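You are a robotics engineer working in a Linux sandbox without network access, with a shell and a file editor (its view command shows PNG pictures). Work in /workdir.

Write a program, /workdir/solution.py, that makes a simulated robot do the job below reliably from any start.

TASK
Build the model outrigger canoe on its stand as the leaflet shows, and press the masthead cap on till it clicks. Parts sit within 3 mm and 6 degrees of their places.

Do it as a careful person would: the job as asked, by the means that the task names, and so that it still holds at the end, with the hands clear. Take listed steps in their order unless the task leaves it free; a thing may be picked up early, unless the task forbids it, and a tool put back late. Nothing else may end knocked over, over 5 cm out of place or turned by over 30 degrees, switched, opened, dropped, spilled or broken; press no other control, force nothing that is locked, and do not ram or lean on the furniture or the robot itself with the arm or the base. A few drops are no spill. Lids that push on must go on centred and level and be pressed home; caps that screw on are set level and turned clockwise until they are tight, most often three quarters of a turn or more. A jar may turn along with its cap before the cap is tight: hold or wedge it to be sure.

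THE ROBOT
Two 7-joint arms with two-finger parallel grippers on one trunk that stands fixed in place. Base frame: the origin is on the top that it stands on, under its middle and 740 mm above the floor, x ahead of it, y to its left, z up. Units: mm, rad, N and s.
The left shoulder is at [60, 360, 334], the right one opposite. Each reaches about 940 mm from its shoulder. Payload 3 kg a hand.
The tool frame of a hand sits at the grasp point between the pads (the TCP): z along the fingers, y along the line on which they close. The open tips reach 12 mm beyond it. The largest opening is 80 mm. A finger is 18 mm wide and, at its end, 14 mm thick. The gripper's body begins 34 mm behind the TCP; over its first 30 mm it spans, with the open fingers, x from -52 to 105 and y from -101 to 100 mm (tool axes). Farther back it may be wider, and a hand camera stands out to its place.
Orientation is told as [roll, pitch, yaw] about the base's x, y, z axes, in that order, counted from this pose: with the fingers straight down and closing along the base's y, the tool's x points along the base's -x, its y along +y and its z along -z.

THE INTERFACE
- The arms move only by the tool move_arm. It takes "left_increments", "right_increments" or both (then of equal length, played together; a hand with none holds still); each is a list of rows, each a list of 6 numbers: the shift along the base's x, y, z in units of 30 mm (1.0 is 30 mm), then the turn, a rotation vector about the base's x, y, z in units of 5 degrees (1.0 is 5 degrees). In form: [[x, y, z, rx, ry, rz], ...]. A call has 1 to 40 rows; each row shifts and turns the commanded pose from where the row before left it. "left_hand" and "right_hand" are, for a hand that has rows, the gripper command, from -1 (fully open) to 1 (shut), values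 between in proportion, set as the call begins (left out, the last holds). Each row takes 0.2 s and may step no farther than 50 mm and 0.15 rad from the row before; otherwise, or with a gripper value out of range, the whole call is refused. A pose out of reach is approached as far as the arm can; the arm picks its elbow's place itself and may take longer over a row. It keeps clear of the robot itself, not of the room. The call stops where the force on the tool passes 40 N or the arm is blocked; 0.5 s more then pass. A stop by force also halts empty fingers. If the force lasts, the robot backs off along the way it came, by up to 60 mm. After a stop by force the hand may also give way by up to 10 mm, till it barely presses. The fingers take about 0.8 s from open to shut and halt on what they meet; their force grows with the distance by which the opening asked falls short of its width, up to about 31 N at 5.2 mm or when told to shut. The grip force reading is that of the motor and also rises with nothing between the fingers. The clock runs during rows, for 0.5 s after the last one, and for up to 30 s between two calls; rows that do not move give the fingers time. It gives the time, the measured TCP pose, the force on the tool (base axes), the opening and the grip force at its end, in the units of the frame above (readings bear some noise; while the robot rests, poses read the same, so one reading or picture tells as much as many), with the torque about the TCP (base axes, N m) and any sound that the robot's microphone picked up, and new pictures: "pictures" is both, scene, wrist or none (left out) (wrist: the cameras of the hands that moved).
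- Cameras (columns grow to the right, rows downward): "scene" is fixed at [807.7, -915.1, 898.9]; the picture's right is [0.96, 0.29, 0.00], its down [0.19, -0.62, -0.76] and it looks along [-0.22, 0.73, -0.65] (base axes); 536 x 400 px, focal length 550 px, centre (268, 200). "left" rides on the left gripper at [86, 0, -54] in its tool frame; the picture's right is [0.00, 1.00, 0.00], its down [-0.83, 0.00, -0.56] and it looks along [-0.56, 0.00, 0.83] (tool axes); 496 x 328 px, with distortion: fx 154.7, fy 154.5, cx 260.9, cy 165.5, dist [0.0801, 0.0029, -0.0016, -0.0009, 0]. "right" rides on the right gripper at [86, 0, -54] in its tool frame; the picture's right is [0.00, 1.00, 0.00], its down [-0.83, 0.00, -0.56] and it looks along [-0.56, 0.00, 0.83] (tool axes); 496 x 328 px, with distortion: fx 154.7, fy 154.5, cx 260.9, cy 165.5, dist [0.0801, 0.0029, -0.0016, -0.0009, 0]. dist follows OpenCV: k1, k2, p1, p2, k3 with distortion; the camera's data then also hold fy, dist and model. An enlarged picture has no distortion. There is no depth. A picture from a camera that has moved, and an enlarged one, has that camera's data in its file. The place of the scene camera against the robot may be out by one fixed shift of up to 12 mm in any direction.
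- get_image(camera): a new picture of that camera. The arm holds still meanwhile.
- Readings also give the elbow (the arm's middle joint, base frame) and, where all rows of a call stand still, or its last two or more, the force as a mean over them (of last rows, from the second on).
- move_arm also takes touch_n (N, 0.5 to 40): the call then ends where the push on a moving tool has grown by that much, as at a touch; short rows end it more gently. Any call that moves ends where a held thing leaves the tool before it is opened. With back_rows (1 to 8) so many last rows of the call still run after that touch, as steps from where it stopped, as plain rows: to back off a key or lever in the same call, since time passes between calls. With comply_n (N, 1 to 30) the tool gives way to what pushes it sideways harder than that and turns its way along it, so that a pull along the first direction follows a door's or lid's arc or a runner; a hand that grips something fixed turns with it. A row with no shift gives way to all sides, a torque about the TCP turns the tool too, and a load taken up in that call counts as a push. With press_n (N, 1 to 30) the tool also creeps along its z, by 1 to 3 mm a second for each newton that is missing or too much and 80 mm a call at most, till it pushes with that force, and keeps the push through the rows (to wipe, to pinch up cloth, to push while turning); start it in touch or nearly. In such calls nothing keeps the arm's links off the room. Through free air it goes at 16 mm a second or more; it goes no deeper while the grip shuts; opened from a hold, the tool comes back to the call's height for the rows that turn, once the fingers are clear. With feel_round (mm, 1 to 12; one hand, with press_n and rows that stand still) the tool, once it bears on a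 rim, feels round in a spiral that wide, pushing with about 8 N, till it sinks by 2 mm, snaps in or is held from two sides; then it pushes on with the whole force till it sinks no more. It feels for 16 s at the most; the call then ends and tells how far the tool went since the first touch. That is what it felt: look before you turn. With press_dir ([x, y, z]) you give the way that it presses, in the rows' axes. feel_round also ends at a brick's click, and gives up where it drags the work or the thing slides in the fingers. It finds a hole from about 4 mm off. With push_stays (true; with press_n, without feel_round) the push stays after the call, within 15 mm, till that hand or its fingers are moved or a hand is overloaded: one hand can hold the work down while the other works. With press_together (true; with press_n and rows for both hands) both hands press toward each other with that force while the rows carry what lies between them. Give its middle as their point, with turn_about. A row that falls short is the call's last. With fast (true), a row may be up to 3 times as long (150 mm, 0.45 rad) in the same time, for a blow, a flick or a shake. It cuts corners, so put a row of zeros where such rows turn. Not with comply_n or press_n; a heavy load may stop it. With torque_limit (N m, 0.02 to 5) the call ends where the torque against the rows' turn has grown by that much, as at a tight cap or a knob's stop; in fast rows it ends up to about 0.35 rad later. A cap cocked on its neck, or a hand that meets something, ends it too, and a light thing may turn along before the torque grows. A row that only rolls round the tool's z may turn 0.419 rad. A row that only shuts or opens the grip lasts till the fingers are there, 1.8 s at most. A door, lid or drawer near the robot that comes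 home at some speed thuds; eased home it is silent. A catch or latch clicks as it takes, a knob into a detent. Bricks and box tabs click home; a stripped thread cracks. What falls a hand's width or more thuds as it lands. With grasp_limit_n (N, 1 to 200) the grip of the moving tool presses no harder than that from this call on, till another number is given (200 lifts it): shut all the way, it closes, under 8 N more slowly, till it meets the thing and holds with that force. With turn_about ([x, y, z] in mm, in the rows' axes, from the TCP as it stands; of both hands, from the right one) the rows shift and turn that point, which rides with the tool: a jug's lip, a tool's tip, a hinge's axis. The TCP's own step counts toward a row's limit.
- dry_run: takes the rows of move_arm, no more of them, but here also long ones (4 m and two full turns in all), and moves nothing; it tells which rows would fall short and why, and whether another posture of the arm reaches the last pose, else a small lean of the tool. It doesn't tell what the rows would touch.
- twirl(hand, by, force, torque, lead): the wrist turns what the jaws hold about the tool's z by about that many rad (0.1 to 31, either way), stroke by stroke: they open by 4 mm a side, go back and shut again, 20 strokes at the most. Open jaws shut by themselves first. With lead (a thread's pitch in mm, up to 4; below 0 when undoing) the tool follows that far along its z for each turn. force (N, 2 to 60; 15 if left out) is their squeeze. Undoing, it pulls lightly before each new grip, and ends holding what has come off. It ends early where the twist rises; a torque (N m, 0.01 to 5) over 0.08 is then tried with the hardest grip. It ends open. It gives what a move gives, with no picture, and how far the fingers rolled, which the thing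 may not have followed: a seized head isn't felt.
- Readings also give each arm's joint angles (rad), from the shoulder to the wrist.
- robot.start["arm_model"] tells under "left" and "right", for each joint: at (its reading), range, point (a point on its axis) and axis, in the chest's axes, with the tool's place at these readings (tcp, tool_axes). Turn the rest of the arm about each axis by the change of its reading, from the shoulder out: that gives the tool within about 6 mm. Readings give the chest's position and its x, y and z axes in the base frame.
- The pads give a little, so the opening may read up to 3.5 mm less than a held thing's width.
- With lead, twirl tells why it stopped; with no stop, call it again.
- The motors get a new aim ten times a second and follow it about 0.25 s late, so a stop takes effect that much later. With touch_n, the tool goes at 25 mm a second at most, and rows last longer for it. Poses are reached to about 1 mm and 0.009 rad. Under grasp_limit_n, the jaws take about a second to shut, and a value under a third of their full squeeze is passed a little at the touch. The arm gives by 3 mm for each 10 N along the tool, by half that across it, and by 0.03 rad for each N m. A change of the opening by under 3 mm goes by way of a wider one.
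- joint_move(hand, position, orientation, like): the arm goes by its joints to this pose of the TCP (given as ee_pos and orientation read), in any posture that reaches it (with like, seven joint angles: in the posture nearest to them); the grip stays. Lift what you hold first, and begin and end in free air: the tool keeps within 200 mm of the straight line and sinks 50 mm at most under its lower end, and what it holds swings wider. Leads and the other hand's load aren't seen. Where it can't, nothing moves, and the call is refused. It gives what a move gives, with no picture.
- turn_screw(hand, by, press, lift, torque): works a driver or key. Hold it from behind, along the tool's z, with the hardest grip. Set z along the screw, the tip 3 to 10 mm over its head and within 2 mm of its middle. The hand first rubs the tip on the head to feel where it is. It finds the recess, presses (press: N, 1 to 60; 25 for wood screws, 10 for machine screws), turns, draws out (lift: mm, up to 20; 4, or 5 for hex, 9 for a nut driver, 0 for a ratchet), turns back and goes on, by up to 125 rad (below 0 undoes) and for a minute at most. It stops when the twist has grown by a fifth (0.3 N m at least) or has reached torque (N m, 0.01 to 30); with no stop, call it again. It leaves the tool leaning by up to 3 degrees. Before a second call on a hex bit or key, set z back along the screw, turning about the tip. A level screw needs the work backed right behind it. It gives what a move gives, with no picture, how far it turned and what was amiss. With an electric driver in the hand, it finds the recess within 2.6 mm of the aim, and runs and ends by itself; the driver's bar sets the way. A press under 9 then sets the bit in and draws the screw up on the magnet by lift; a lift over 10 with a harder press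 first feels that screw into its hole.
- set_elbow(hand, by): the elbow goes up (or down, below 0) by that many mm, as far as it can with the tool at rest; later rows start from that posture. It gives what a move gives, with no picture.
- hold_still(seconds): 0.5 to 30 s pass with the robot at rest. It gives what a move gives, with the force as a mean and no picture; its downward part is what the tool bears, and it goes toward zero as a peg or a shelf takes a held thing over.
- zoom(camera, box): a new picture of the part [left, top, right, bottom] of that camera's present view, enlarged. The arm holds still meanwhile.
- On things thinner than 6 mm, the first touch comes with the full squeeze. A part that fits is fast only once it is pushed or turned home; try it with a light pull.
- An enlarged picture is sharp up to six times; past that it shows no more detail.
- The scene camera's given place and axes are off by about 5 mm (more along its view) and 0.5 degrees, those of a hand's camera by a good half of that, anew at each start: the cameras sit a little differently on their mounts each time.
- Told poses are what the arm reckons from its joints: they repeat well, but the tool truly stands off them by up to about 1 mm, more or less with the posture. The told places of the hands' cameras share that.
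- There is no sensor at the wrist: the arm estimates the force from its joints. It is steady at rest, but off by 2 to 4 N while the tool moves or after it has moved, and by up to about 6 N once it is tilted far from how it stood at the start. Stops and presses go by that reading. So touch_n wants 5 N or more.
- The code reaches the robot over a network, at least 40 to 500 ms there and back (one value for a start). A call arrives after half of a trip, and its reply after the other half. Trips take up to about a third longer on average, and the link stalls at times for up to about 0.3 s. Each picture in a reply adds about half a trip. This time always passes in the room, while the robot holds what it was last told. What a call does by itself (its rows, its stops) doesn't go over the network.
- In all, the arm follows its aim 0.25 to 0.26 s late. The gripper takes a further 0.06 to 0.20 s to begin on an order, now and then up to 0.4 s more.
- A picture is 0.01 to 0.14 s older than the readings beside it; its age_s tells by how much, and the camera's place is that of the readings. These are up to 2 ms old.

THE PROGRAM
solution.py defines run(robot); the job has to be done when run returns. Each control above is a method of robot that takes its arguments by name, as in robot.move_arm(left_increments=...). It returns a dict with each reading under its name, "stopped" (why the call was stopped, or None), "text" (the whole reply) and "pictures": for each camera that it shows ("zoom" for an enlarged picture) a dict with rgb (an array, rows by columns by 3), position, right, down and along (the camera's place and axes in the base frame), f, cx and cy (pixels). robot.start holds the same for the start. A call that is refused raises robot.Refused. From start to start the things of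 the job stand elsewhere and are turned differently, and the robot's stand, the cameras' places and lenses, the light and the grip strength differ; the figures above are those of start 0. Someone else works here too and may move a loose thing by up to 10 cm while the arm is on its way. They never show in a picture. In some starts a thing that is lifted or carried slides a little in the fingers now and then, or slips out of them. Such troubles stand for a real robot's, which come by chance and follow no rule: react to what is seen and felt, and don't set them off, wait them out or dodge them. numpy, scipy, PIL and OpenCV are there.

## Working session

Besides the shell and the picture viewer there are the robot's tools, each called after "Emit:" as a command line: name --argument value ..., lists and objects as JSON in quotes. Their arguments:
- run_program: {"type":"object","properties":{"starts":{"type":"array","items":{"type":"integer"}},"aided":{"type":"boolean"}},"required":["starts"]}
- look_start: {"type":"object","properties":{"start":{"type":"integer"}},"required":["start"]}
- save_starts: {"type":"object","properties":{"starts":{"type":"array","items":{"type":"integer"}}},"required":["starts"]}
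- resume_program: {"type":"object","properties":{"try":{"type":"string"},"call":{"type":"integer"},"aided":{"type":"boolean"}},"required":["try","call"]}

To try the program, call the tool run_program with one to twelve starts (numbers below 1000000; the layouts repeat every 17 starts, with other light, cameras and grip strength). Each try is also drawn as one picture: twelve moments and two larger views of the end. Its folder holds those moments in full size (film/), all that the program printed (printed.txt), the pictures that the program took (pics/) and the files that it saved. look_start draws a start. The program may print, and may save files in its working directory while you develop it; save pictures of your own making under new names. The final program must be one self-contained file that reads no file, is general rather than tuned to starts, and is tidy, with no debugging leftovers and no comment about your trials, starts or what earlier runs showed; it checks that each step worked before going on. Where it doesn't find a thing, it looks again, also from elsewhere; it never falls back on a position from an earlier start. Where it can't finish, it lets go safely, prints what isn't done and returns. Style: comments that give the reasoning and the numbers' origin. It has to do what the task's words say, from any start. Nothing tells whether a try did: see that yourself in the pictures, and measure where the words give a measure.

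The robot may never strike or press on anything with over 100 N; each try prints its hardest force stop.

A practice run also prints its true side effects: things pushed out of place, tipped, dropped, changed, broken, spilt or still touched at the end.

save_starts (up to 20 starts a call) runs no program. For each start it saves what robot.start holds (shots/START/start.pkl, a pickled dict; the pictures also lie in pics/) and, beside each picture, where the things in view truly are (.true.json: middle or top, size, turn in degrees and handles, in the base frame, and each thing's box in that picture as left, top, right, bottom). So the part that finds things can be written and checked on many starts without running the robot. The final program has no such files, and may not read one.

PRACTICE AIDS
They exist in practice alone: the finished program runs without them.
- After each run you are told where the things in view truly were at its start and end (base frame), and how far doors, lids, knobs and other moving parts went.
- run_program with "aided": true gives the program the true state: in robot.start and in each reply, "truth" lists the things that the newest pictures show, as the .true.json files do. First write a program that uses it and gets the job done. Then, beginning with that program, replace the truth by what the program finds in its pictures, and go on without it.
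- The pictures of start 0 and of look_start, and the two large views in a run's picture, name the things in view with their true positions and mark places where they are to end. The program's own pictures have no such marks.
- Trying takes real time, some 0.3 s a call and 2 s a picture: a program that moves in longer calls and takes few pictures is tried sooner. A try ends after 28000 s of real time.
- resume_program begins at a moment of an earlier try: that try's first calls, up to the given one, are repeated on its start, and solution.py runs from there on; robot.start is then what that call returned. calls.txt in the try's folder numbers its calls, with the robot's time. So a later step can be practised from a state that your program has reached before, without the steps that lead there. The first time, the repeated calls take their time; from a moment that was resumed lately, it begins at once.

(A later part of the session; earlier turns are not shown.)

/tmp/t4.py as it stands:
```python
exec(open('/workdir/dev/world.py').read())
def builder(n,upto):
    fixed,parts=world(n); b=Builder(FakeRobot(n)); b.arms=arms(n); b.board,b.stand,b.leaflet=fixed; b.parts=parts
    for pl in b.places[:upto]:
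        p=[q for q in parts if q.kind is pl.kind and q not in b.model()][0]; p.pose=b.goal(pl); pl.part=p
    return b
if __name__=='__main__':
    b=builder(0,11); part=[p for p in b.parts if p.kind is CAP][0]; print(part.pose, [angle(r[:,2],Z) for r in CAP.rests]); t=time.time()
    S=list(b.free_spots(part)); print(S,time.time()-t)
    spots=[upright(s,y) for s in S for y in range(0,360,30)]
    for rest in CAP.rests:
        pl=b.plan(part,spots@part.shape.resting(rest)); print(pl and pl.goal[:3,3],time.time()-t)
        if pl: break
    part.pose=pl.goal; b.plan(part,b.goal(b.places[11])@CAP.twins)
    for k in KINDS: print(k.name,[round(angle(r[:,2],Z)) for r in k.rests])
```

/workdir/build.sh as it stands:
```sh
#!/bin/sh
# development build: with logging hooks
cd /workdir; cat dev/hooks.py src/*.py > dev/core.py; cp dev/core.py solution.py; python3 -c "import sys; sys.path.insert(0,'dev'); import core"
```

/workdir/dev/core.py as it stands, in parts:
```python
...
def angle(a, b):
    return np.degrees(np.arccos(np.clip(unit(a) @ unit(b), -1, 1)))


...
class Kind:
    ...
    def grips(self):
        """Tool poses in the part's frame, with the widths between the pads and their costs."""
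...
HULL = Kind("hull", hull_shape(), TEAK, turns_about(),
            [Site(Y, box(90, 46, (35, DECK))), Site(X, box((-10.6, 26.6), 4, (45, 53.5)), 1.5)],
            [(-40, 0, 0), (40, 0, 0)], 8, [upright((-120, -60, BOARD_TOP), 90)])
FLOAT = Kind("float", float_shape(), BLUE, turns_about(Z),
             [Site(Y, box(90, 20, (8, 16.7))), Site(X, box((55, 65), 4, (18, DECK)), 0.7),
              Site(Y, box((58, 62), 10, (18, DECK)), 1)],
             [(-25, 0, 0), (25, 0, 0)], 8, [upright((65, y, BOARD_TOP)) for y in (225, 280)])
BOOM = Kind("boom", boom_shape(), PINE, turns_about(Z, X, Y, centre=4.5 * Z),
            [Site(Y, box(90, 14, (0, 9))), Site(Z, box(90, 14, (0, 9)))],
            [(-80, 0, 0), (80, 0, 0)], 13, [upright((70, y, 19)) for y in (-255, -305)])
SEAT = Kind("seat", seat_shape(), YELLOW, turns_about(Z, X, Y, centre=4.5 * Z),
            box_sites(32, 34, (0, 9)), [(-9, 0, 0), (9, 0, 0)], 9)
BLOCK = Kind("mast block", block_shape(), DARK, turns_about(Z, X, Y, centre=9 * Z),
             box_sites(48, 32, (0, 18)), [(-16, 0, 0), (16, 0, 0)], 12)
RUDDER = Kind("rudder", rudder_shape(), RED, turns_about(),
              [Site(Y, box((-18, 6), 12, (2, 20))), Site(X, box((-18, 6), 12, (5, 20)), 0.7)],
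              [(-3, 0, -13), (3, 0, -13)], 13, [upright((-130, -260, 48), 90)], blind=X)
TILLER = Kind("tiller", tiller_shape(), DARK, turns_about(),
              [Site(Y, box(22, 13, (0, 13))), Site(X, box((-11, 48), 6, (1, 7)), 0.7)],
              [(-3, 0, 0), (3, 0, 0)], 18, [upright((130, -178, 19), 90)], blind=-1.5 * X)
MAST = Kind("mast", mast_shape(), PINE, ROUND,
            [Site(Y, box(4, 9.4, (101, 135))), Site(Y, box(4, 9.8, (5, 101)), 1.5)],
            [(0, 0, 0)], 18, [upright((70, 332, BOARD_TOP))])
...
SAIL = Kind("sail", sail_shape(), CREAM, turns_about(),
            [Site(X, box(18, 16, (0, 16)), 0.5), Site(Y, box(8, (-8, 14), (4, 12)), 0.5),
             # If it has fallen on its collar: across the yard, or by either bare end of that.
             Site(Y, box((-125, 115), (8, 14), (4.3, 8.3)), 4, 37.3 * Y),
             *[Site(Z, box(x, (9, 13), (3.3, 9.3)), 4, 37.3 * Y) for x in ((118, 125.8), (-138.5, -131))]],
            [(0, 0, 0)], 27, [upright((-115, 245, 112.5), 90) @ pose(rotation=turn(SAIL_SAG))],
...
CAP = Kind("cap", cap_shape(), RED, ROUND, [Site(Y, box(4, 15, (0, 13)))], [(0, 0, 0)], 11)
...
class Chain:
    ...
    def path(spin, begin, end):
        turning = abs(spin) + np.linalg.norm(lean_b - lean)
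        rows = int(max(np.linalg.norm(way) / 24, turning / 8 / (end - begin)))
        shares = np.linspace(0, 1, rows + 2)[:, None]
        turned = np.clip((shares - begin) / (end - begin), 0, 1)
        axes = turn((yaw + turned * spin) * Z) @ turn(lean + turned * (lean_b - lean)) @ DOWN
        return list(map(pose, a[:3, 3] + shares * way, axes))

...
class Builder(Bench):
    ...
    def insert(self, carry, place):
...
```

```bash
cd /workdir; cat src/20_kit.py; cat dev/exp_drop.py; cat /tmp/t16.py
```

```text
# ----------------------------------------------------------------------------------------------
# The kit. All sizes were measured in enlarged pictures of the parts. A part's x runs along its
# length (toward the bow, where it has one) and its z points up as it sits in the model.
# ----------------------------------------------------------------------------------------------

GREY, PINE, DARK, BRASS, TEAK, BLUE, RED, YELLOW, CREAM, ROBOT = range(10)
BOARD_TOP = 12.0
DECK = 44.0         # over the bottom of the keel; the shoulders of the floats' posts are level with it


def keel(length):
    return np.vstack([box(length, 12, (1.2, 11)), box(length - 2.4, 9.6, (0, 1.2))])


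def peg(x, foot, top):
    return lathe([(5.2, foot), (5.2, top - 2.5), (2.8, top)], (x, 0))


def board_shape():
    pine = fence((-120, -60), (12.8, 80.8), 4, (12, 20))                # hull's cradle
    for y in (225, 280):                                                # floats' cradles
        pine += fence((65, y), (50.8, 12.8), 4, (12, 20))
    pine += fence((70, 332), (11, 11), 5, (12, 32))                     # mast's cup
    pine += [box((x - 3.5, x + 3.5), (-317, -238), (12, 19)) for x in (16, 124)]    # booms' rails
    pine += [box((120, 140), (y - 3, y + 3), (12, 19)) for y in (-185, -150)]       # tiller's rails
    pine += [box((-137, -123), (-267, -253), (12, 48))]                             # rudder's rest
    pine += [box((-130 + 3.5 * s, -130 + 7 * s), (-280, -267), (12, 48)) for s in (-1, 1)]
    for s, t in itertools.product((-1, 1), repeat=2):                   # corners round the stand
        pine += [box((55 + 75 * s, 55 + 109 * s), (85.6 * t, 97.6 * t), (12, 20)),
                 box((55 + 97 * s, 55 + 109 * s), (63.6 * t, 85.6 * t), (12, 20))]
    post = [lathe([(11, 12), (11, 112)], (-115, 245)),
            lathe([(5.4, 112), (5.4, 129), (3, 132)], (-115, 245))]
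    return Shape([(GREY, box(340, 720, (0, BOARD_TOP)))] + [(GREY, p) for p in post]
                 + [(PINE, p) for p in pine])


def leaflet_shape():
    return Shape([(CREAM, plate([(0, 0), (-3, 0), (-137, 263), (-134, 265)], (-210, 210))),
                  (CREAM, box((-193, -3), 420, (0, 2)))])


def stand_shape():
    """The origin is on top of the plate, in the middle of the hull's slot."""
    dark = [box(170, 193, (-12, 0), 1), box(320, 24, (-12, 0), 1)]
    dark += [box((146 * s, 156 * s), 10, (0, 30), 0.5) for s in (-1, 1)]
    brass = fence((0, 0), (80.8, 12.8), 4, (0, 8))
    for y in (-80, 80):
        brass += fence((0, y), (50.8, 12.8), 4, (0, 8))
    return Shape([(DARK, p) for p in dark] + [(BRASS, p) for p in brass])


def hull_shape():
    # Stations along the hull: x, half of the beam, depth under the deck.
    stations = [(-146, 6.1, 17.5), (-130, 12.3, 25), (-115, 16.1, 28.7), (-100, 18.6, 31.3),
                (-80, 21.1, 33), (-50, 22.5, 34), (0, 23.1, 34), (50, 22.1, 33.7), (80, 20.3, 32.4),
                (100, 16.9, 30.1), (115, 13.7, 26.9), (130, 9.6, 22), (140, 6.5, 16), (148, 3.2, 10)]
    section = [(1, 0), (0.985, 0.25), (0.9, 0.5), (0.7, 0.78), (0.25, 1)]
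    body = np.array([(x, s * half * w, DECK - depth * d) for x, half, depth in stations
                     for w, d in section for s in (-1, 1)])
    stripe = np.array([(x * 0.999, s * (half * w + 0.1), DECK - 0.1 - depth * d)
                       for x, half, depth in stations for w, d in section[:2] for s in (-1, 1)])
    pegs = [(-108, 9), (-90, 9), (-60, 13), (-8, 12), (24, 12), (60, 13)]
    prow = plate([(125, 44), (158, 60), (165.7, 58), (147.5, 33), (145.5, 34)], (-3.5, 3.5))
    return Shape([(TEAK, body), (TEAK, keel(80)), (BLUE, stripe), (RED, prow)]
                 + [(TEAK, p) for p in fence((-153, 0), (8.4, 8.4), 2.8, (30, DECK))]
                 + [(PINE, peg(x, DECK, DECK + height)) for x, height in pegs])


def float_shape():
    body = np.vstack([box(144, 20, (8, 16.7)), box(196, 0.6, (8.5, 16.7))])
    return Shape([(BLUE, body), (BLUE, keel(50))]
                 + [(PINE, lathe([(10, 16.7), (10, DECK)], (x, 0))) for x in (-60, 60)]
                 + [(PINE, peg(x, DECK, 57)) for x in (-60, 60)])


def boom_shape():
    return Shape([(PINE, box(188, 14, (0, 9)))],
                 [m for x in (-80, 0, 80) for m in bore(6.1, x, (0, 9))])


def seat_shape():
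    return Shape([(YELLOW, box(32, 34, (0, 9)))], bore(6.2, -9, (0, 9)) + bore(6.2, 9, (0, 9)))


def block_shape():
    return Shape([(DARK, box(48, 32, (0, 18)))],
                 bore(6.1, -16, (0, 18)) + bore(10.6, 0, (0, 18)) + bore(6.1, 16, (0, 18)), 0.6)


def rudder_shape():
    """The origin is where the square pin leaves the head."""
    pin = np.vstack([box(6, 6, (-11.8, 0)), box(4.4, 4.4, (-13, -11.8))])
    tenon = np.vstack([box(6, 6, (20, 34.5)), box(1.6, 1.6, (34.5, 38))])
    blade = plate([(-9.6, 0), (-9.6, -33), (-36, -33), (-36, -14), (-18, 3.7)], (-3, 3))
    return Shape([(TEAK, box((-18, 6), 12, (0, 20))), (TEAK, pin), (TEAK, tenon), (RED, blade)],
                 rounding=0.8)


def tiller_shape():
    return Shape([(DARK, box(22, 13, (0, 13))), (DARK, box((11, 48), 8, (0, 8), 1.5))],
                 mortise(6.6, (0, 13)), 0.8)


def mast_shape():
    return Shape([(PINE, lathe([(7.5, 0), (10, 1.5), (10, 37), (9.3, 135)])),
                  (PINE, lathe([(5.7, 135), (5.7, 159.5), (3.5, 162)]))])


def sail_shape():
    """The origin is at the lower mouth of the collar; yard and cloth hang on its port side."""
    tack, peak = np.array([104, 11, -71.2]), np.array([-106.4, 11, 88.9])
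    yard = lathe([(6, 0), (6, np.linalg.norm(peak - tack))], sides=16) @ swing(Z, peak - tack).T
    cloth = plate([(94, -68.7), (-100, 83), (-97.5, -88.5)], (11.4, 12.6))
    return Shape([(DARK, box(18, 16, (0, 16))), (DARK, yard + tack), (CREAM, cloth)],
                 bore(6.7, 0, (0, 16)), 0.2)


def cap_shape():
    return Shape([(RED, lathe([(15, 0), (15, 13), (6, 18)], sides=32))], bore(8, 0, (0,)), 0, 35)


def finger_boxes(gap):
    """Spans (x, y, z) of the fingers in the tool frame: tip, slanted middle (two steps), root."""
    return [((-wide, wide), sorted((s * (gap / 2 + inner), s * (gap / 2 + outer))), z)
            for s in (-1, 1)
            for wide, inner, outer, z in [(9, 0, 14.5, (-6, 12)), (10, 8.5, 21, (-14, -6)),
                                          (10.5, 11, 26.5, (-36, -14))]]


@functools.lru_cache(maxsize=None)
def fingers_shape(gap):
    """The fingers and the palm as they hide things from a camera, a little oversize."""
    spans = finger_boxes(gap) + [((-19, 19), (-102, 102), (-50, -34))]
    return Shape([(ROBOT, box(*[(low - 0.8, high + 0.8) for low, high in span])) for span in spans])


BOARD, STAND, LEAFLET = board_shape(), stand_shape(), leaflet_shape()
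STAND_ON_BOARD = upright((55, 0, 24), 90)       # between the four corner pieces




_KEYS = [494.6, 494.0, 605.7, 527.2, 622.4, 530.6, 646.3, 473.9, 546.8, 507.2, 570.1, 549.2, 477.4, 502.1, 663.8, 455.4, 461.5]
# part: share of the level crossing at which it is dropped (0 = right after the lift, 2 = over its place)
_DROPS = {0: {"mast": 0.3, "sail": 0.3}, 1: {"mast": 0.0, "sail": 0.5}, 5: {"rudder": 0.0, "sail": 0.7}, 9: {"mast": 0.8, "sail": 0.15}, 10: {"rudder": 0.3, "sail": 0.9},
          11: {"tiller": 0.5, "sail": 2}, 15: {"mast": 2, "sail": 0.4}, 3: {"mast": 0.5, "sail": 0.25}, 7: {"tiller": 0.8, "sail": 0.6},
          4: {"mast": 0.15, "sail": 0.05}}
_NOW = {}
_init = Builder.__init__
def init(self, robot):
    _init(self, robot)
    _NOW.update(_DROPS.get(_KEYS.index(robot.start["left_ee_pos"][0]), {}))
Builder.__init__ = init
def _drop(self):
    arm = self.arm
    log("FORCED DROP", self.part.name, self.part.middle)
    arm.move([arm.aim] * 6, gap=self.plan.width + 14)
    arm.move([arm.aim] * 5, gap=0)
    log("gap", arm.gap)
    self.check()
def cross_to(self, tool):
    way = self.arm.way_to(tool, self.relief(), laden_skin(self.part.shape, self.held))
    if way is None:
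        raise Trouble(f"there is no way to carry the {self.part.name}")
    share = _NOW.pop(self.part.name, None)
    if share == 0:
        _drop(self)
    elif share is not None:
        self.travel(*way.up, way.across[:max(1, int(share * len(way.across)))])
        _drop(self)
        return self.cross_to(tool)
    self.travel(*way.up, way.across)
    return way.down
Carry.cross_to = cross_to
exec(open('/tmp/t4.py').read().split("if __name__")[0])
core.log=lambda *a:None
def aside(b,part):
    spots=[upright(sp,y) for sp in b.free_spots(part) for y in range(0,360,30)]
    for rest in part.kind.rests:
        q=b.plan(part,spots@part.shape.resting(rest))
        if q: return q
def settle(shape,p,R,rng):
    sk=np.vstack([shape.skin(1500)[0],shape.corners])
    def drop(p): return shifted(p,-R.room(apply(p,sk),0)*Z)
    p=drop(p)
    for k in range(900):
        c=apply(p,shape.centre_of_mass); q=drop(nudge(pose(c),rng.normal(size=6)*(.5,.5,0,3,3,.7)*rng.uniform(.1,1))@p)
        if apply(q,shape.centre_of_mass)[2]<c[2]-.02: p=q
    return p
def flop(p):
    up=p[:3,:3]@kind.rests[0][2]
    if angle(up,Z)<13: R=swing(up,Z)@p[:3,:3]
    elif kind is FLOAT: R=turn(-10*unit(np.cross(p[:3,2],Z)))@p[:3,:3]
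    else: return p
    return pose(apply(p,kind.shape.middle)*(1,1,0)+12*Z)@kind.shape.resting(R)
kind=KN[sys.argv[1]]; rng=np.random.default_rng(int(sys.argv[2])); res=collections.Counter(); t0=time.time()
while time.time()-t0<float(sys.argv[3]):
    n=int(rng.integers(17)); upto=[p.kind for p in leaflet_places()].index(kind)
    b=builder(n,upto); part=[p for p in b.loose() if p.kind is kind][-1]; R=Relief(b.others(part)); g=b.goal(b.places[upto])
    s=rng.uniform(0,1); c=(part.middle*(1-s)+s*g[:3,3]+rng.normal(size=3)*30)
    p=upright(c,rng.uniform(0,360))@kind.shape.resting(kind.rests[rng.integers(len(kind.rests))])
    part.pose=settle(kind.shape,p,R,rng)
    if part.middle[2]>95: continue
    if kind is FLOAT and abs(part.pose[2,2])<.05 and abs(part.middle[2]-22)<1: part.pose=flop(part.pose)
    if kind is FLOAT and part.pose[2,2]>.9: continue
    desc=f'{n} {(part.middle-b.board.pose[:3,3]).round()} up {part.pose[2,:3].round(1)}'; r=''; t=time.time()
    for k in range(6):
        pl=b.plan(part,g@kind.twins)
        if pl: r+=f'ok'; desc+=f' {pl.cost:.1f}'; break
        q=b.plan_aside(part)
        if q: r+='a'; part.laid.append(q.goal); part.pose=flop(q.goal); desc+=f' a{q.cost:.1f}'
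        elif part.has_lacked_room: r+='STUCK'; break
        part.has_lacked_room=True
    res[r]+=1
    if 'ok' not in r or len(sys.argv)>4: print(desc,r,round(time.time()-t),flush=True)
print(sorted(res.items()))
```

```bash
cd /workdir; cat src/55_plan.py; cat src/40_room.py; cat src/05_head.py
```

```text
# ----------------------------------------------------------------------------------------------
# Choosing a grip that suits both where a part lies and where it has to go.
# ----------------------------------------------------------------------------------------------

# How much wider than a part the fingers open, the room that they then keep beside them, the cost.
PLAYS = [(16.0, 4, 0.0), (10.0, 3, 0.25), (7.0, 2, 0.6), (6.0, 1, 1.2)]
LEAST_PLAY = PLAYS[-1][0]
AWKWARD = 3.0       # the cost of a grip with two or three drawbacks at once


class End:
    """One end of a carry: what each grip costs with the part in each of some poses."""

    def __init__(self, arm, kind, poses, relief):
        self.kind, self.poses, self.relief = kind, poses, relief
        grips, widths, _ = kind.grips
        self.costs = np.full((len(poses), len(grips)), np.inf)
        self.gaps = {}
        # A first sieve: the corners of the fingertips and of the plug box, the camera and the palm.
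        palm = np.vstack([box(*PALM_BOXES[k]) for k in range(3)])
        for costs, where in zip(self.costs, poses):
            tools = where @ grips
            lean = angle(tools[:, :3, 2], -Z)
            # The last joint is in mid range with the camera turned 45 degrees off the shoulder.
            easy = turn(-45 * arm.outward * Z) @ unit((arm.shoulder - where[:3, 3]) * (1, 1, 0))
            for width in np.unique(widths):
                k = np.flatnonzero((widths == width) & (lean < 92))
                k = k[relief.room(apply(tools[k], palm), PALM_MARGIN) >= 0]
                tips = np.vstack([box(*spans) for spans in finger_boxes(width + LEAST_PLAY)[::3]])
                k = k[relief.room(apply(tools[k], tips), FINGER_MARGIN) >= 0]
                costs[k] = lean[k] / 120 + (lean[k] / 70) ** 2 + angle(tools[k, :3, 0], easy) / 500

    def tool(self, which, grip):
        return self.poses[which] @ self.kind.grips[0][grip]

    def examine(self, which, grip):
        """Tries the whole hand there, once, and raises the cost if it is cramped or does not fit."""
        if (which, grip) in self.gaps:
            return False
        tool, width = self.tool(which, grip), self.kind.grips[1][grip]
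        way = np.array([backed(tool, by) for by in (0, 8, 18, APPROACH)])
        palm = apply(way[::3], PALM_SKIN)
        gap, cost = None, np.inf
        if self.relief.room(palm, PALM_MARGIN).min() >= 0:
            for play, beside, cramped in PLAYS:
                room = min(self.relief.room(apply(way, finger_skin(g)), margin).min() + margin
                           for g, margin in ((width, FINGER_MARGIN), (width + play, beside)))
                if room >= FINGER_MARGIN:
                    gap = width + play
                    cost = (cramped + 0.2 * max(0, 2 * FINGER_MARGIN - room)
                            + 0.4 * (self.relief.room(palm, 2 * PALM_MARGIN).min() < 0))
                    break
        self.gaps[which, grip] = gap
        self.costs[which, grip] += cost
        return True

    def rule_out(self, which, grip):
        """If the arm cannot take up one grip, it cannot take up those that are nearly the same."""
        for costs, where in zip(self.costs, self.poses):
            tool, k = inverse(where) @ self.tool(which, grip), np.flatnonzero(np.isfinite(costs))
            grips = self.kind.grips[0][k]
            is_near = np.linalg.norm((grips - tool)[:, :3, 3], axis=1) < 25
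            costs[k[is_near & (turn_between(grips, tool) < 5)]] = np.inf


@functools.lru_cache(maxsize=None)
def fouls(kind, grip):
    """Whether anything but the pads would touch the part, in the grip or on the way there."""
    tool, width = kind.grips[0][grip], kind.grips[1][grip]
    return any(kind.shape.touches(apply(backed(tool, by), finger_skin(width + 2)), 0.5)
               or kind.shape.touches(apply(backed(tool, by), PALM_SKIN), PALM_MARGIN)
               for by in (0, 15, APPROACH))


def laden_skin(shape, held):
    """The outside of the hand together with a shape that it holds (tool frame)."""
    return np.vstack([HAND_SKIN, apply(held, np.vstack([shape.skin(400)[0], shape.corners]))])


class Plan:
    """The cheapest way for an arm to carry a part to one of some goals; found tells if there is any."""

    def __init__(self, arm, chain, part, goals, others):
        kind, relief, all_around = part.kind, Relief(others), Relief(others + [part])
        grips, widths, costs = kind.grips
        pick = End(arm, kind, kind.squared(part.pose) @ kind.twins, relief)
        for tool in part.misses:        # what has failed once is tried again only as a last resort
            pick.costs += 1.5 * (turn_between(pick.poses[:, None] @ grips, tool) < 25)
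        put = End(arm, kind, goals, relief)
        live = np.flatnonzero(np.isfinite(pick.costs.min(0) + put.costs.min(0)))
        # Where it makes no other difference, the part is turned as little as it can be.
        turning = turn_between(pick.poses[:, None], put.poses) / 400
        self.arm, self.found, routes = arm, False, 0
        while len(live) and routes < 250 and not self.found:
            totals = costs[live] + pick.costs[:, live].min(0) + put.costs[:, live].min(0)
            grip, self.cost = live[totals.argmin()], totals.min()
            live = live[np.isfinite(totals)]
            pairs = pick.costs[:, None, grip] + put.costs[:, grip] + turning
            a, b = np.unravel_index(pairs.argmin(), pairs.shape)
            if not len(live) or fouls(kind, grip):
                live = live[live != grip]
                continue
            if pick.examine(a, grip) or put.examine(b, grip):
                continue
            routes += 1
            grasp, release = pick.tool(a, grip), put.tool(b, grip)
            coming = route(chain, arm.joints, arm.aim, backed(grasp), all_around, HAND_SKIN)
            lifted = shifted(grasp, kind.lift * Z)
            joints = coming and chain.trace(coming.joints, [grasp, lifted], relief)
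            if joints is None:
                pick.rule_out(a, grip)
                continue
            laden = laden_skin(kind.shape, inverse(grips[grip]))
            going = route(chain, joints, lifted, release, relief, laden)
            if not going or chain.trace(going.joints, [backed(release)], relief) is None:
                put.rule_out(b, grip)
                continue
            self.found, self.grip, self.width = True, grips[grip], widths[grip]
            self.origin, self.goal, self.goal_index = pick.poses[a], put.poses[b], b
            self.pick_gap, self.put_gap = pick.gaps[a, grip], put.gaps[b, grip]
            log("plan", arm.side, part.name, "cost", self.cost, "grip", self.grip[:3, 3], self.width, self.pick_gap, self.put_gap, yaw_and_lean(grasp), yaw_and_lean(release), "high", going.across[-1][2, 3], "caution", chain.caution, "legs", len(coming.down), len(going.up), "tries", routes, len(pick.gaps))


# ----------------------------------------------------------------------------------------------
# Keeping clear. The scene is a map of heights, so from any free pose the way straight up is free.
# ----------------------------------------------------------------------------------------------

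# Margins in mm. Things are located to about 0.5 mm and the arm is true to about 1 mm at rest;
# on its way it cuts corners, and it picks its own posture, so its links are foreseen only roughly.
FINGER_MARGIN, PALM_MARGIN, TRAVEL_MARGIN, LINK_MARGIN = 1, 3, 12, 32


def box_skin(spans, spacing):
    ticks = [np.linspace(low, high, int(np.ceil((high - low) / spacing)) + 1) for low, high in spans]
    points = np.array(list(itertools.product(*ticks)))
    return points[((points == points[0]) | (points == points[-1])).any(1)]


# The hand behind its fingers, measured in pictures from the other hand (tool frame).
PALM_BOXES = [((-52, -28), (-17, 17), (-83, -45)),                                      # plug box
              ((75, 110), (-12, 12), (-84, -50)),                                       # camera
              *[((-half, half), (-103, 103), z) for half, z in                          # tapered body
                [(19, (-42, -34)), (22, (-56, -42)), (26, (-75, -56)), (31, (-110, -75))]],
              ((30, 85), (-8, 8), (-96, -66)),                                          # bracket
              ((-45, 45), (-102, 88), (-150, -108))]                                    # flange
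PALM_SKIN = np.vstack([box_skin(spans, 8) for spans in PALM_BOXES])
HAND_SKIN = np.vstack([box_skin(spans, 20)       # for travel, whatever the opening
                       for spans in PALM_BOXES + [((-10, 10), (-66, 66), (-36, 12))]])


@functools.lru_cache(maxsize=None)
def finger_skin(gap):
    return np.vstack([box_skin(spans, 3.7) for spans in finger_boxes(gap)])


@functools.lru_cache(maxsize=40)
def footprint(shape, pose_bytes):
    """The top of each solid of a shape on a 1 mm grid, with the grid's lowest corner."""
    where, patches = np.frombuffer(pose_bytes).reshape(4, 4), []
    for solid in shape.solids:
        points = apply(where, solid.points)[:, :2]
        low, high = np.floor(points.min(0)).astype(int), np.ceil(points.max(0)).astype(int)
        x, y = np.ogrid[low[0]:high[0] + 1, low[1]:high[1] + 1]
        top, bottom = np.inf, -np.inf
        for a, b, c, d in solid.planes @ inverse(where) + (0, 0, 1e-7, 0):
            level = -(a * x + b * y + d) / c
            top, bottom = (np.minimum(top, level), bottom) if c > 0 else (top, np.maximum(bottom, level))
        patches.append((low, np.where(top >= bottom, top, 0).astype(np.float32)))
    return patches


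# The table ends 600 mm to either side of the board's middle, and other furniture stands next to it.
BEYOND = Shape([(GREY, box(600, y, (0, 300))) for y in ((-740, -610), (610, 740))])


class Relief:
    CORNER, SIZE = np.array([-200, -1000]), (1300, 2000)    # covers all that the arms can reach

    def __init__(self, things):
        self.heights, self.padded = np.zeros(self.SIZE, np.float32), {}
        for thing in things:
            for shape in (BOARD, BEYOND) if thing.shape is BOARD else (thing.shape,):
                for low, patch in footprint(shape, thing.pose.tobytes()):
                    x, y = low - self.CORNER
                    area = self.heights[x:x + patch.shape[0], y:y + patch.shape[1]]
                    if area.shape == patch.shape:
                        np.maximum(area, patch, out=area)

    def under(self, points, margin):
        """The highest ground within margin of points; with a margin below zero, the lowest."""
        if margin not in self.padded:
            window = np.ones((2 * abs(margin) + 1,) * 2, np.uint8)
            self.padded[margin] = (cv2.dilate if margin > 0 else cv2.erode)(self.heights, window)
        x, y = (np.clip(points[..., k] - self.CORNER[k] + 0.5, 0, self.SIZE[k] - 1).astype(int)
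                for k in (0, 1))
        return self.padded[margin][x, y]

    def room(self, points, margin):
        """How far points could sink and still keep the margin (below zero: they are too low)."""
        return (points[..., 2] - self.under(points, margin)).min(-1) - margin


"""Builds the model outrigger canoe on its stand, in the leaflet's order.

Every thing of the kit is modelled as painted solids. A part is found by its colour, and measured by
laying its model's edges over enlarged pictures from the hand cameras: where it lies, in the hand,
and in its place. Grips and ways are planned over a height map of all that has been found. Parts are
lowered by touch, the cap is pressed till it is heard to click, and each part is seen to sit well
before the next one is fetched. What has been moved, or has fallen, is looked for and picked up anew.
"""
```

```bash
cd /workdir; cat /tmp/f2.py; echo ------; cat /tmp/f3.py; echo -----; cat /tmp/t4.py | head -60
```

```text
exec(open('/tmp/t4.py').read().split("if __name__")[0])
core.log=lambda *a:None
n=int(sys.argv[1]); b=builder(n,2); part=[p for p in b.loose() if p.kind is FLOAT][0]; part.has_lacked_room=True
relief=Relief(b.others(part)+b.to_come()); S=list(b.free_spots(part,relief.heights)); print(np.array(S)-b.board.pose[:3,3], b.board.pose[:3,3])
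spots=[upright(s,y) for s in S for y in range(0,360,30)]
fit=lambda P:P[relief.under(apply(P,part.shape.skin(400)[0]),8).max(1)<26]
G=fit(np.concatenate([spots@l for L in FLOAT.lays[:2] for l in L])); print(len(G))
down=FLOAT.shape.resting(turn(100*X))
R=Relief(b.others(part)); B=b.board.pose[:3,3]
for s in S+[B+(0,-460,0),B+(0,460,0)]:
    row=''
    for y in range(0,360,30):
        part.pose=upright(s,y)@down
        if not len(fit(part.pose[None])): row+='   x '; continue
        t=time.time(); q=b.plan(part,G); row+=f' {q.arm.side[0]}{yaw_and_lean(q.origin@q.grip)[1][1]:+3.0f}' if q else '   . '
    print((np.array(s)-B)[:2].round(),row,flush=True)
------
exec(open('/tmp/t4.py').read().split("if __name__")[0])
core.log=lambda *a:None
b=builder(5,2); arm=b.arms[0]; R=Relief([])
kind=KN[sys.argv[1]]
g,w,c=kind.grips
def ok(p):
    e=End(arm,kind,(upright((550,100,0),0)@p)[None],R); k=np.flatnonzero(np.isfinite(e.costs[0])&(np.abs(g[:,0,1])>.9)&(g[:,0,1]>0))
    out={}
    for i in k:
        lean=round(yaw_and_lean(e.tool(0,i))[1][1]); pitch=round(np.degrees(np.arctan2(g[i,1,2],-g[i,2,2])),1)
        if fouls(kind,i): continue
        e.examine(0,i)
        if np.isfinite(e.costs[0,i]): out[i]=(float(pitch),lean)
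    return out
P={a:ok(kind.shape.resting(turn(a*X))) for a in (100,90,-90,-100,0,11,-11)}
for a,o in P.items(): s=sorted(set(o.values())); print(a,s[0],s[-1])
for a in (100,90,-90,-100):
    for u in (0,11,-11): print(a,u,sorted(collections.Counter((P[a][i][1],P[u][i][1]) for i in P[a] if i in P[u]).items()))
-----
exec(open('/workdir/dev/world.py').read())
def builder(n,upto):
    fixed,parts=world(n); b=Builder(FakeRobot(n)); b.arms=arms(n); b.board,b.stand,b.leaflet=fixed; b.parts=parts
    for pl in b.places[:upto]:
        p=[q for q in parts if q.kind is pl.kind and q not in b.model()][0]; p.pose=b.goal(pl); pl.part=p
    return b
if __name__=='__main__':
    b=builder(0,11); part=[p for p in b.parts if p.kind is CAP][0]; print(part.pose, [angle(r[:,2],Z) for r in CAP.rests]); t=time.time()
    S=list(b.free_spots(part)); print(S,time.time()-t)
    spots=[upright(s,y) for s in S for y in range(0,360,30)]
    for rest in CAP.rests:
        pl=b.plan(part,spots@part.shape.resting(rest)); print(pl and pl.goal[:3,3],time.time()-t)
        if pl: break
    part.pose=pl.goal; b.plan(part,b.goal(b.places[11])@CAP.twins)
    for k in KINDS: print(k.name,[round(angle(r[:,2],Z)) for r in k.rests])
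```

```bash
cd /workdir; cat src/45_chain.py
```

```text
# ----------------------------------------------------------------------------------------------
# The arm's joints, to foresee its posture, and ways through the air.
# ----------------------------------------------------------------------------------------------

DOWN = np.diag([-1.0, 1.0, -1.0])       # the tool's axes at orientation zero
APPROACH = 30.0                         # mm along the fingers by which the hand comes and leaves

# The lower half of a ball of radius 1, with points close enough that no mast fits between them.
DOME = np.array([(x, y, -np.sqrt(max(0, 1 - x * x - y * y))) for x in np.linspace(-1, 1, 7)
                 for y in np.linspace(-1, 1, 7) if x * x + y * y < 1.01])


class Chain:
    # In rad. At a joint's limit the arm would swing its elbow far out; at the elbow's it just stops.
    LIMIT_MARGINS = np.array([0.12, 0.12, 0.12, 0.02, 0.12, 0.12, 0.12])

    def __init__(self, model, chest, caution):
        self.zero, self.caution = np.array(model["at"]), caution
        self.limits = np.transpose(model["range"]) + caution * np.outer((1, -1), self.LIMIT_MARGINS)
        self.points, self.axes = apply(chest, model["point"]), unit(model["axis"]) @ chest[:3, :3].T
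        axes = Rotation.from_matrix(np.transpose(model["tool_axes"])).as_matrix()
        self.tool = chest @ pose(model["tcp"], axes)

    def forward(self, joints):
        """The tool's pose, and a point on each joint's axis with its direction."""
        turns = Rotation.from_rotvec(self.axes * (joints - self.zero)[:, None]).as_matrix()
        rotation, shift, points, axes = np.eye(3), np.zeros(3), [], []
        for point, axis, turned in zip(self.points, self.axes, turns):
            points.append(rotation @ point + shift)
            axes.append(rotation @ axis)
            rotation = rotation @ turned
            shift = points[-1] - rotation @ point
        return pose(shift, rotation) @ self.tool, np.array(points), np.array(axes)

    def follow(self, joints, target):
        """The joints after a short step, and whether it gets there. They move the least they can."""
        for _ in range(8):
            tool, points, axes = self.forward(joints)
            error = np.r_[(target - tool)[:3, 3] / 300,
                          np.radians(turn_of(target[:3, :3] @ tool[:3, :3].T))]
            if np.linalg.norm(error) < 0.003:
                return joints, True
            slope = np.vstack([np.cross(axes, tool[:3, 3] - points).T / 300, axes.T])
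            joints = joints + slope.T @ np.linalg.solve(slope @ slope.T + 0.004 * np.eye(6), error)
        return joints, False

    def spare(self, joints):
        """How far the joint that is nearest to its limit can still go, less the margin."""
        return np.minimum(joints - self.limits[0], self.limits[1] - joints).min()

    def is_clear(self, joints, relief):
        """Whether the links keep their margins. They are taken as rows of balls, sized from pictures."""
        tool, points, axes = self.forward(joints)
        elbow, wrist = points[3], points[4]
        back = axes[4] * np.sign(axes[4] @ (elbow - wrist))
        swaying = [(points[1], elbow, 70), (wrist + 384 * back, wrist + 190 * back, 58),
                   (wrist + 150 * back, wrist, 56),
                   (wrist + 150 * back + 70 * axes[5], wrist + 80 * axes[5], 50)]
        in_line = [(*apply(tool, [-140 * Z, -250 * Z]), 47)]     # with the tool, whatever the posture
        return all(relief.room(np.vstack([centre + radius * DOME for a, b, radius in links
                                          for centre in np.linspace(a, b, 4)]),
                               round(self.caution * margin)) >= 0
                   for links, margin in ((swaying, LINK_MARGIN), (in_line, TRAVEL_MARGIN)))

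    def trace(self, joints, path, relief, least=None):
        """The joints at the end of a path, or None if the arm cannot safely follow it."""
        if least is None:       # a joint that is within its margin already has to get out of it
            least = min(0.0, self.spare(joints) - 0.02)
        for tool in path:
            joints, arrives = self.follow(joints, tool)
            if not arrives or self.spare(joints) < least or not self.is_clear(joints, relief):
                return None
        return joints

    def can_end(self, joints, path, relief):
        """A quick test of the last pose of a path alone."""
        for tool in path[4::4]:
            joints, _ = self.follow(joints, tool)
        return self.trace(joints, path[-1:], relief, 0.0) is not None


def line(a, b, step=30.0, turn_step=8.0):
    """Poses in even steps from a (left out) to b."""
    off = difference(a, b)
    count = int(np.ceil(max(np.linalg.norm(off[:3]) / step, np.linalg.norm(off[3:]) / turn_step, 1)))
    return [a @ pose(off[:3] * share, turn(off[3:] * share))
            for share in np.arange(1, count + 1) / count]


def backed(tool, by=APPROACH):
    return tool @ pose(-by * Z)


def yaw_and_lean(tool):
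    lean = swing(-Z, tool[:3, 2])
    level = lean.T @ tool[:3, :3] @ DOWN
    return turn_of(level)[2], turn_of(lean) @ level


def crossings(a, b):
    """For each way round of turning, level paths from a to over b: turning evenly, late and early."""
    (yaw, lean), (yaw_b, lean_b) = yaw_and_lean(a), yaw_and_lean(b)
    short, way = (yaw_b - yaw + 180) % 360 - 180, (b - a)[:3, 3] * (1, 1, 0)

    def path(spin, begin, end):
        turning = abs(spin) + np.linalg.norm(lean_b - lean)
        rows = int(max(np.linalg.norm(way) / 24, turning / 8 / (end - begin)))
        shares = np.linspace(0, 1, rows + 2)[:, None]
        turned = np.clip((shares - begin) / (end - begin), 0, 1)
        axes = turn((yaw + turned * spin) * Z) @ turn(lean + turned * (lean_b - lean)) @ DOWN
        return list(map(pose, a[:3, 3] + shares * way, axes))

    return [[path(spin, *timing) for timing in ((0, 1), (0.5, 1), (0, 0.5))]
            for spin in (short, short - np.copysign(360, short))]


def exits(chain, tool, relief, skin):
    """The poses from which the way straight up may begin, for a hand that is at tool.

    Low down within 330 mm of its shoulder, the arm may not fold enough to rise, and has to slant out."""
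    yield tool
    outward = (tool[:3, 3] - chain.points[0]) * (1, 1, 0)
    if np.linalg.norm(outward) < 330 and tool[2, 3] < 90:
        for yaw in (0, 35, -35, 70, -70):
            far = shifted(tool, 140 * turn(yaw * Z) @ unit(outward) + 45 * Z)
            if relief.room(apply(np.array(line(tool, far, 12)), skin), 2 * PALM_MARGIN).min() >= 0:
                yield far


# The legs that lead out and up, the level path, the legs that lead down and in, and the last joints.
Way = collections.namedtuple("Way", "up across down joints")


def route(chain, joints, a, b, relief, skin):
    """A way from a to b that goes no higher than skin (tool frame) needs in order to pass, or None."""
    # Someone may have moved a loose part into the way. An empty hand passes over all of them, a
    # load only over the small ones: it is kept low, so that it has less far to fall.
    floor = 80 if skin is HAND_SKIN else 38
    for start, end in itertools.product(exits(chain, a, relief, skin), exits(chain, b, relief, skin)):
        leaving, coming = [line(a, start, 20)] * (start is not a), [line(end, b, 20)] * (end is not b)
        options = []
        for paths in crossings(start, end):
            legs = leaving + [paths[0], line(paths[0][-1], end)] + coming
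            if not chain.can_end(joints, sum(legs, []), relief):
                continue
            for path in paths:
                points = apply(np.array(path), skin)
                needs = np.maximum(-relief.room(points, TRAVEL_MARGIN), floor - points[..., 2].min(1))
                needs[-1] = max(needs[-1], (end - start)[2, 3])
                # It climbs by 36 mm a row at most, two rows ahead of the need, and never sinks.
                rows = np.arange(len(path))
                rises = (needs - 36 * np.maximum(0, rows - rows[:, None] - 2)).max(1).clip(0)
                # The links may need more height than the hand does. A row counts as 2 mm of height.
                options += [(rises[-1] + more + 2 * len(path), rises + more, path) for more in (0, 70)]
        for _, rises, path in sorted(options, key=lambda option: option[0]):
            across = [shifted(tool, rise * Z) for tool, rise in zip(path, rises)]
            up = leaving + [line(start, across[0], 25)] * bool(rises[0] > 0)
            down = [line(across[-1], end, 20)] + coming
            arrival = chain.trace(joints, sum(up + [across] + down, [])[1::2] + [b], relief)
            if arrival is not None:
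                return Way(up, across[1:], down, arrival)
    return None
```

```bash
cd /workdir; ./build.sh; timeout 250 python3 /tmp/f3.py float 2>&1 | tail -n 22 | cut -c1-250
```

```text
100 (-127.5, -28) (-52.5, 48)
90 (-120.0, -30) (-37.5, 52)
-90 (60.0, -30) (142.5, 53)
-100 (75.0, -25) (142.5, 43)
0 (-45.0, -45) (75.0, 75)
11 (-52.5, -42) (67.5, 79)
-11 (-30.0, -41) (90.0, 79)
100 0 []
100 11 [((48, -42), 1)]
100 -11 []
90 0 [((52, -38), 11)]
90 11 [((38, -42), 8), ((45, -34), 15), ((52, -27), 11)]
90 -11 []
-90 0 [((-30, 60), 16), ((-22, 68), 15), ((-15, 75), 7)]
-90 11 [((-30, 71), 7), ((-22, 79), 3)]
-90 -11 [((-30, 49), 16), ((-22, 57), 19), ((-15, 64), 19), ((-7, 72), 12), ((0, 79), 5)]
-100 0 []
-100 11 []
-100 -11 [((-25, 64), 4)]
```

```bash
cd /workdir; python3 - <<'E' 2>&1 | tail
import sys; sys.path.insert(0,'dev')
from core import *
print(FLOAT.shape.centre_of_mass,[round(angle(r[:,2],Z)) for r in FLOAT.rests],[len(l) for l in FLOAT.lays])
E
ls runs | tail -n 5; grep -n "float" runs/024*/*948*/printed.txt | head -40 | cut -c1-200
```

```text
[-0.    0.   13.48] [0, 90] [1, 2, 1]
024_start2039
024_start2144
024_start2504
024_start948
025_start1797grep: runs/024*/*948*/printed.txt: No such file or directory
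```

```bash
cd /workdir; python3 - <<'E' 2>&1 | tail -n 20
import sys; sys.path.insert(0,'dev')
from core import *
for k in (HULL,FLOAT,BOOM,SEAT,BLOCK,RUDDER,TILLER,MAST,SAIL,CAP):
    print(k.name,[[round(angle(l[:3,2],Z)) for l in L] for L in k.lays], len(k.grips[0]))
E
cat dev/ed.py; diff <(sed -n '/def grips/,/def rests/p' dev/final_023.py) <(sed -n '/def grips/,/def rests/p' src/22_parts.py)
```

```text
hull [[0], [64], [64], [148], [148], [179]] 22784
float [[0], [11, 11], [90]] 26272
boom [[0], [11, 11], [90]] 21672
seat [[0], [11, 11], [90], [90]] 33440
mast block [[0], [11, 11], [90], [90]] 37368
rudder [[0], [76], [85], [85], [118]] 37912
tiller [[0], [11, 11], [90], [90], [90], [172]] 31056
mast [[90], [92, 89]] 19816
sail [[78], [90]] 61288
cap [[0], [11, 11, 11, 11], [90], [132], [180]] 14432
def sub(p,*pairs):
    p='/workdir/src/'+p; s=open(p).read()
    for a,b in zip(pairs[::2],pairs[1::2]):
        assert s.count(a)==1,(p,a,s.count(a)); s=s.replace(a,b)
    open(p,'w').write(s)
def between(p,a,b,new):
    p='/workdir/src/'+p; s=open(p).read(); i=s.index(a); j=s.index(b,i) if b else len(s)
    open(p,'w').write(s[:i]+new+s[j:])
10c10,11
<                      else np.arange(-s / 2 - 4, s / 2 + 5.1, 1.5 if s < 25 else 4)
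---
>                      else np.arange(-s / 2 - 4, s / 2 + 5.1, 1.5 if s < 25 else 4) if s > 4
>                      else np.arange(-s / 2 - 7, s / 2 + 7.1, 1.5)
22c23,25
<                 for k in np.flatnonzero(share > 0.35):
---
>                 # A pad's side has to lap 4 mm over the face, and its corner 5 mm.
>                 lap = size / 2 + np.abs(axes[:, ::2]).sum(1) * PAD_SIDE / 2 - np.abs(spots)
>                 for k in np.flatnonzero((share > 0.35) & (lap[:, axis == 0].min(1) > (4.9 if pitch % 90 else 3.9))):
```

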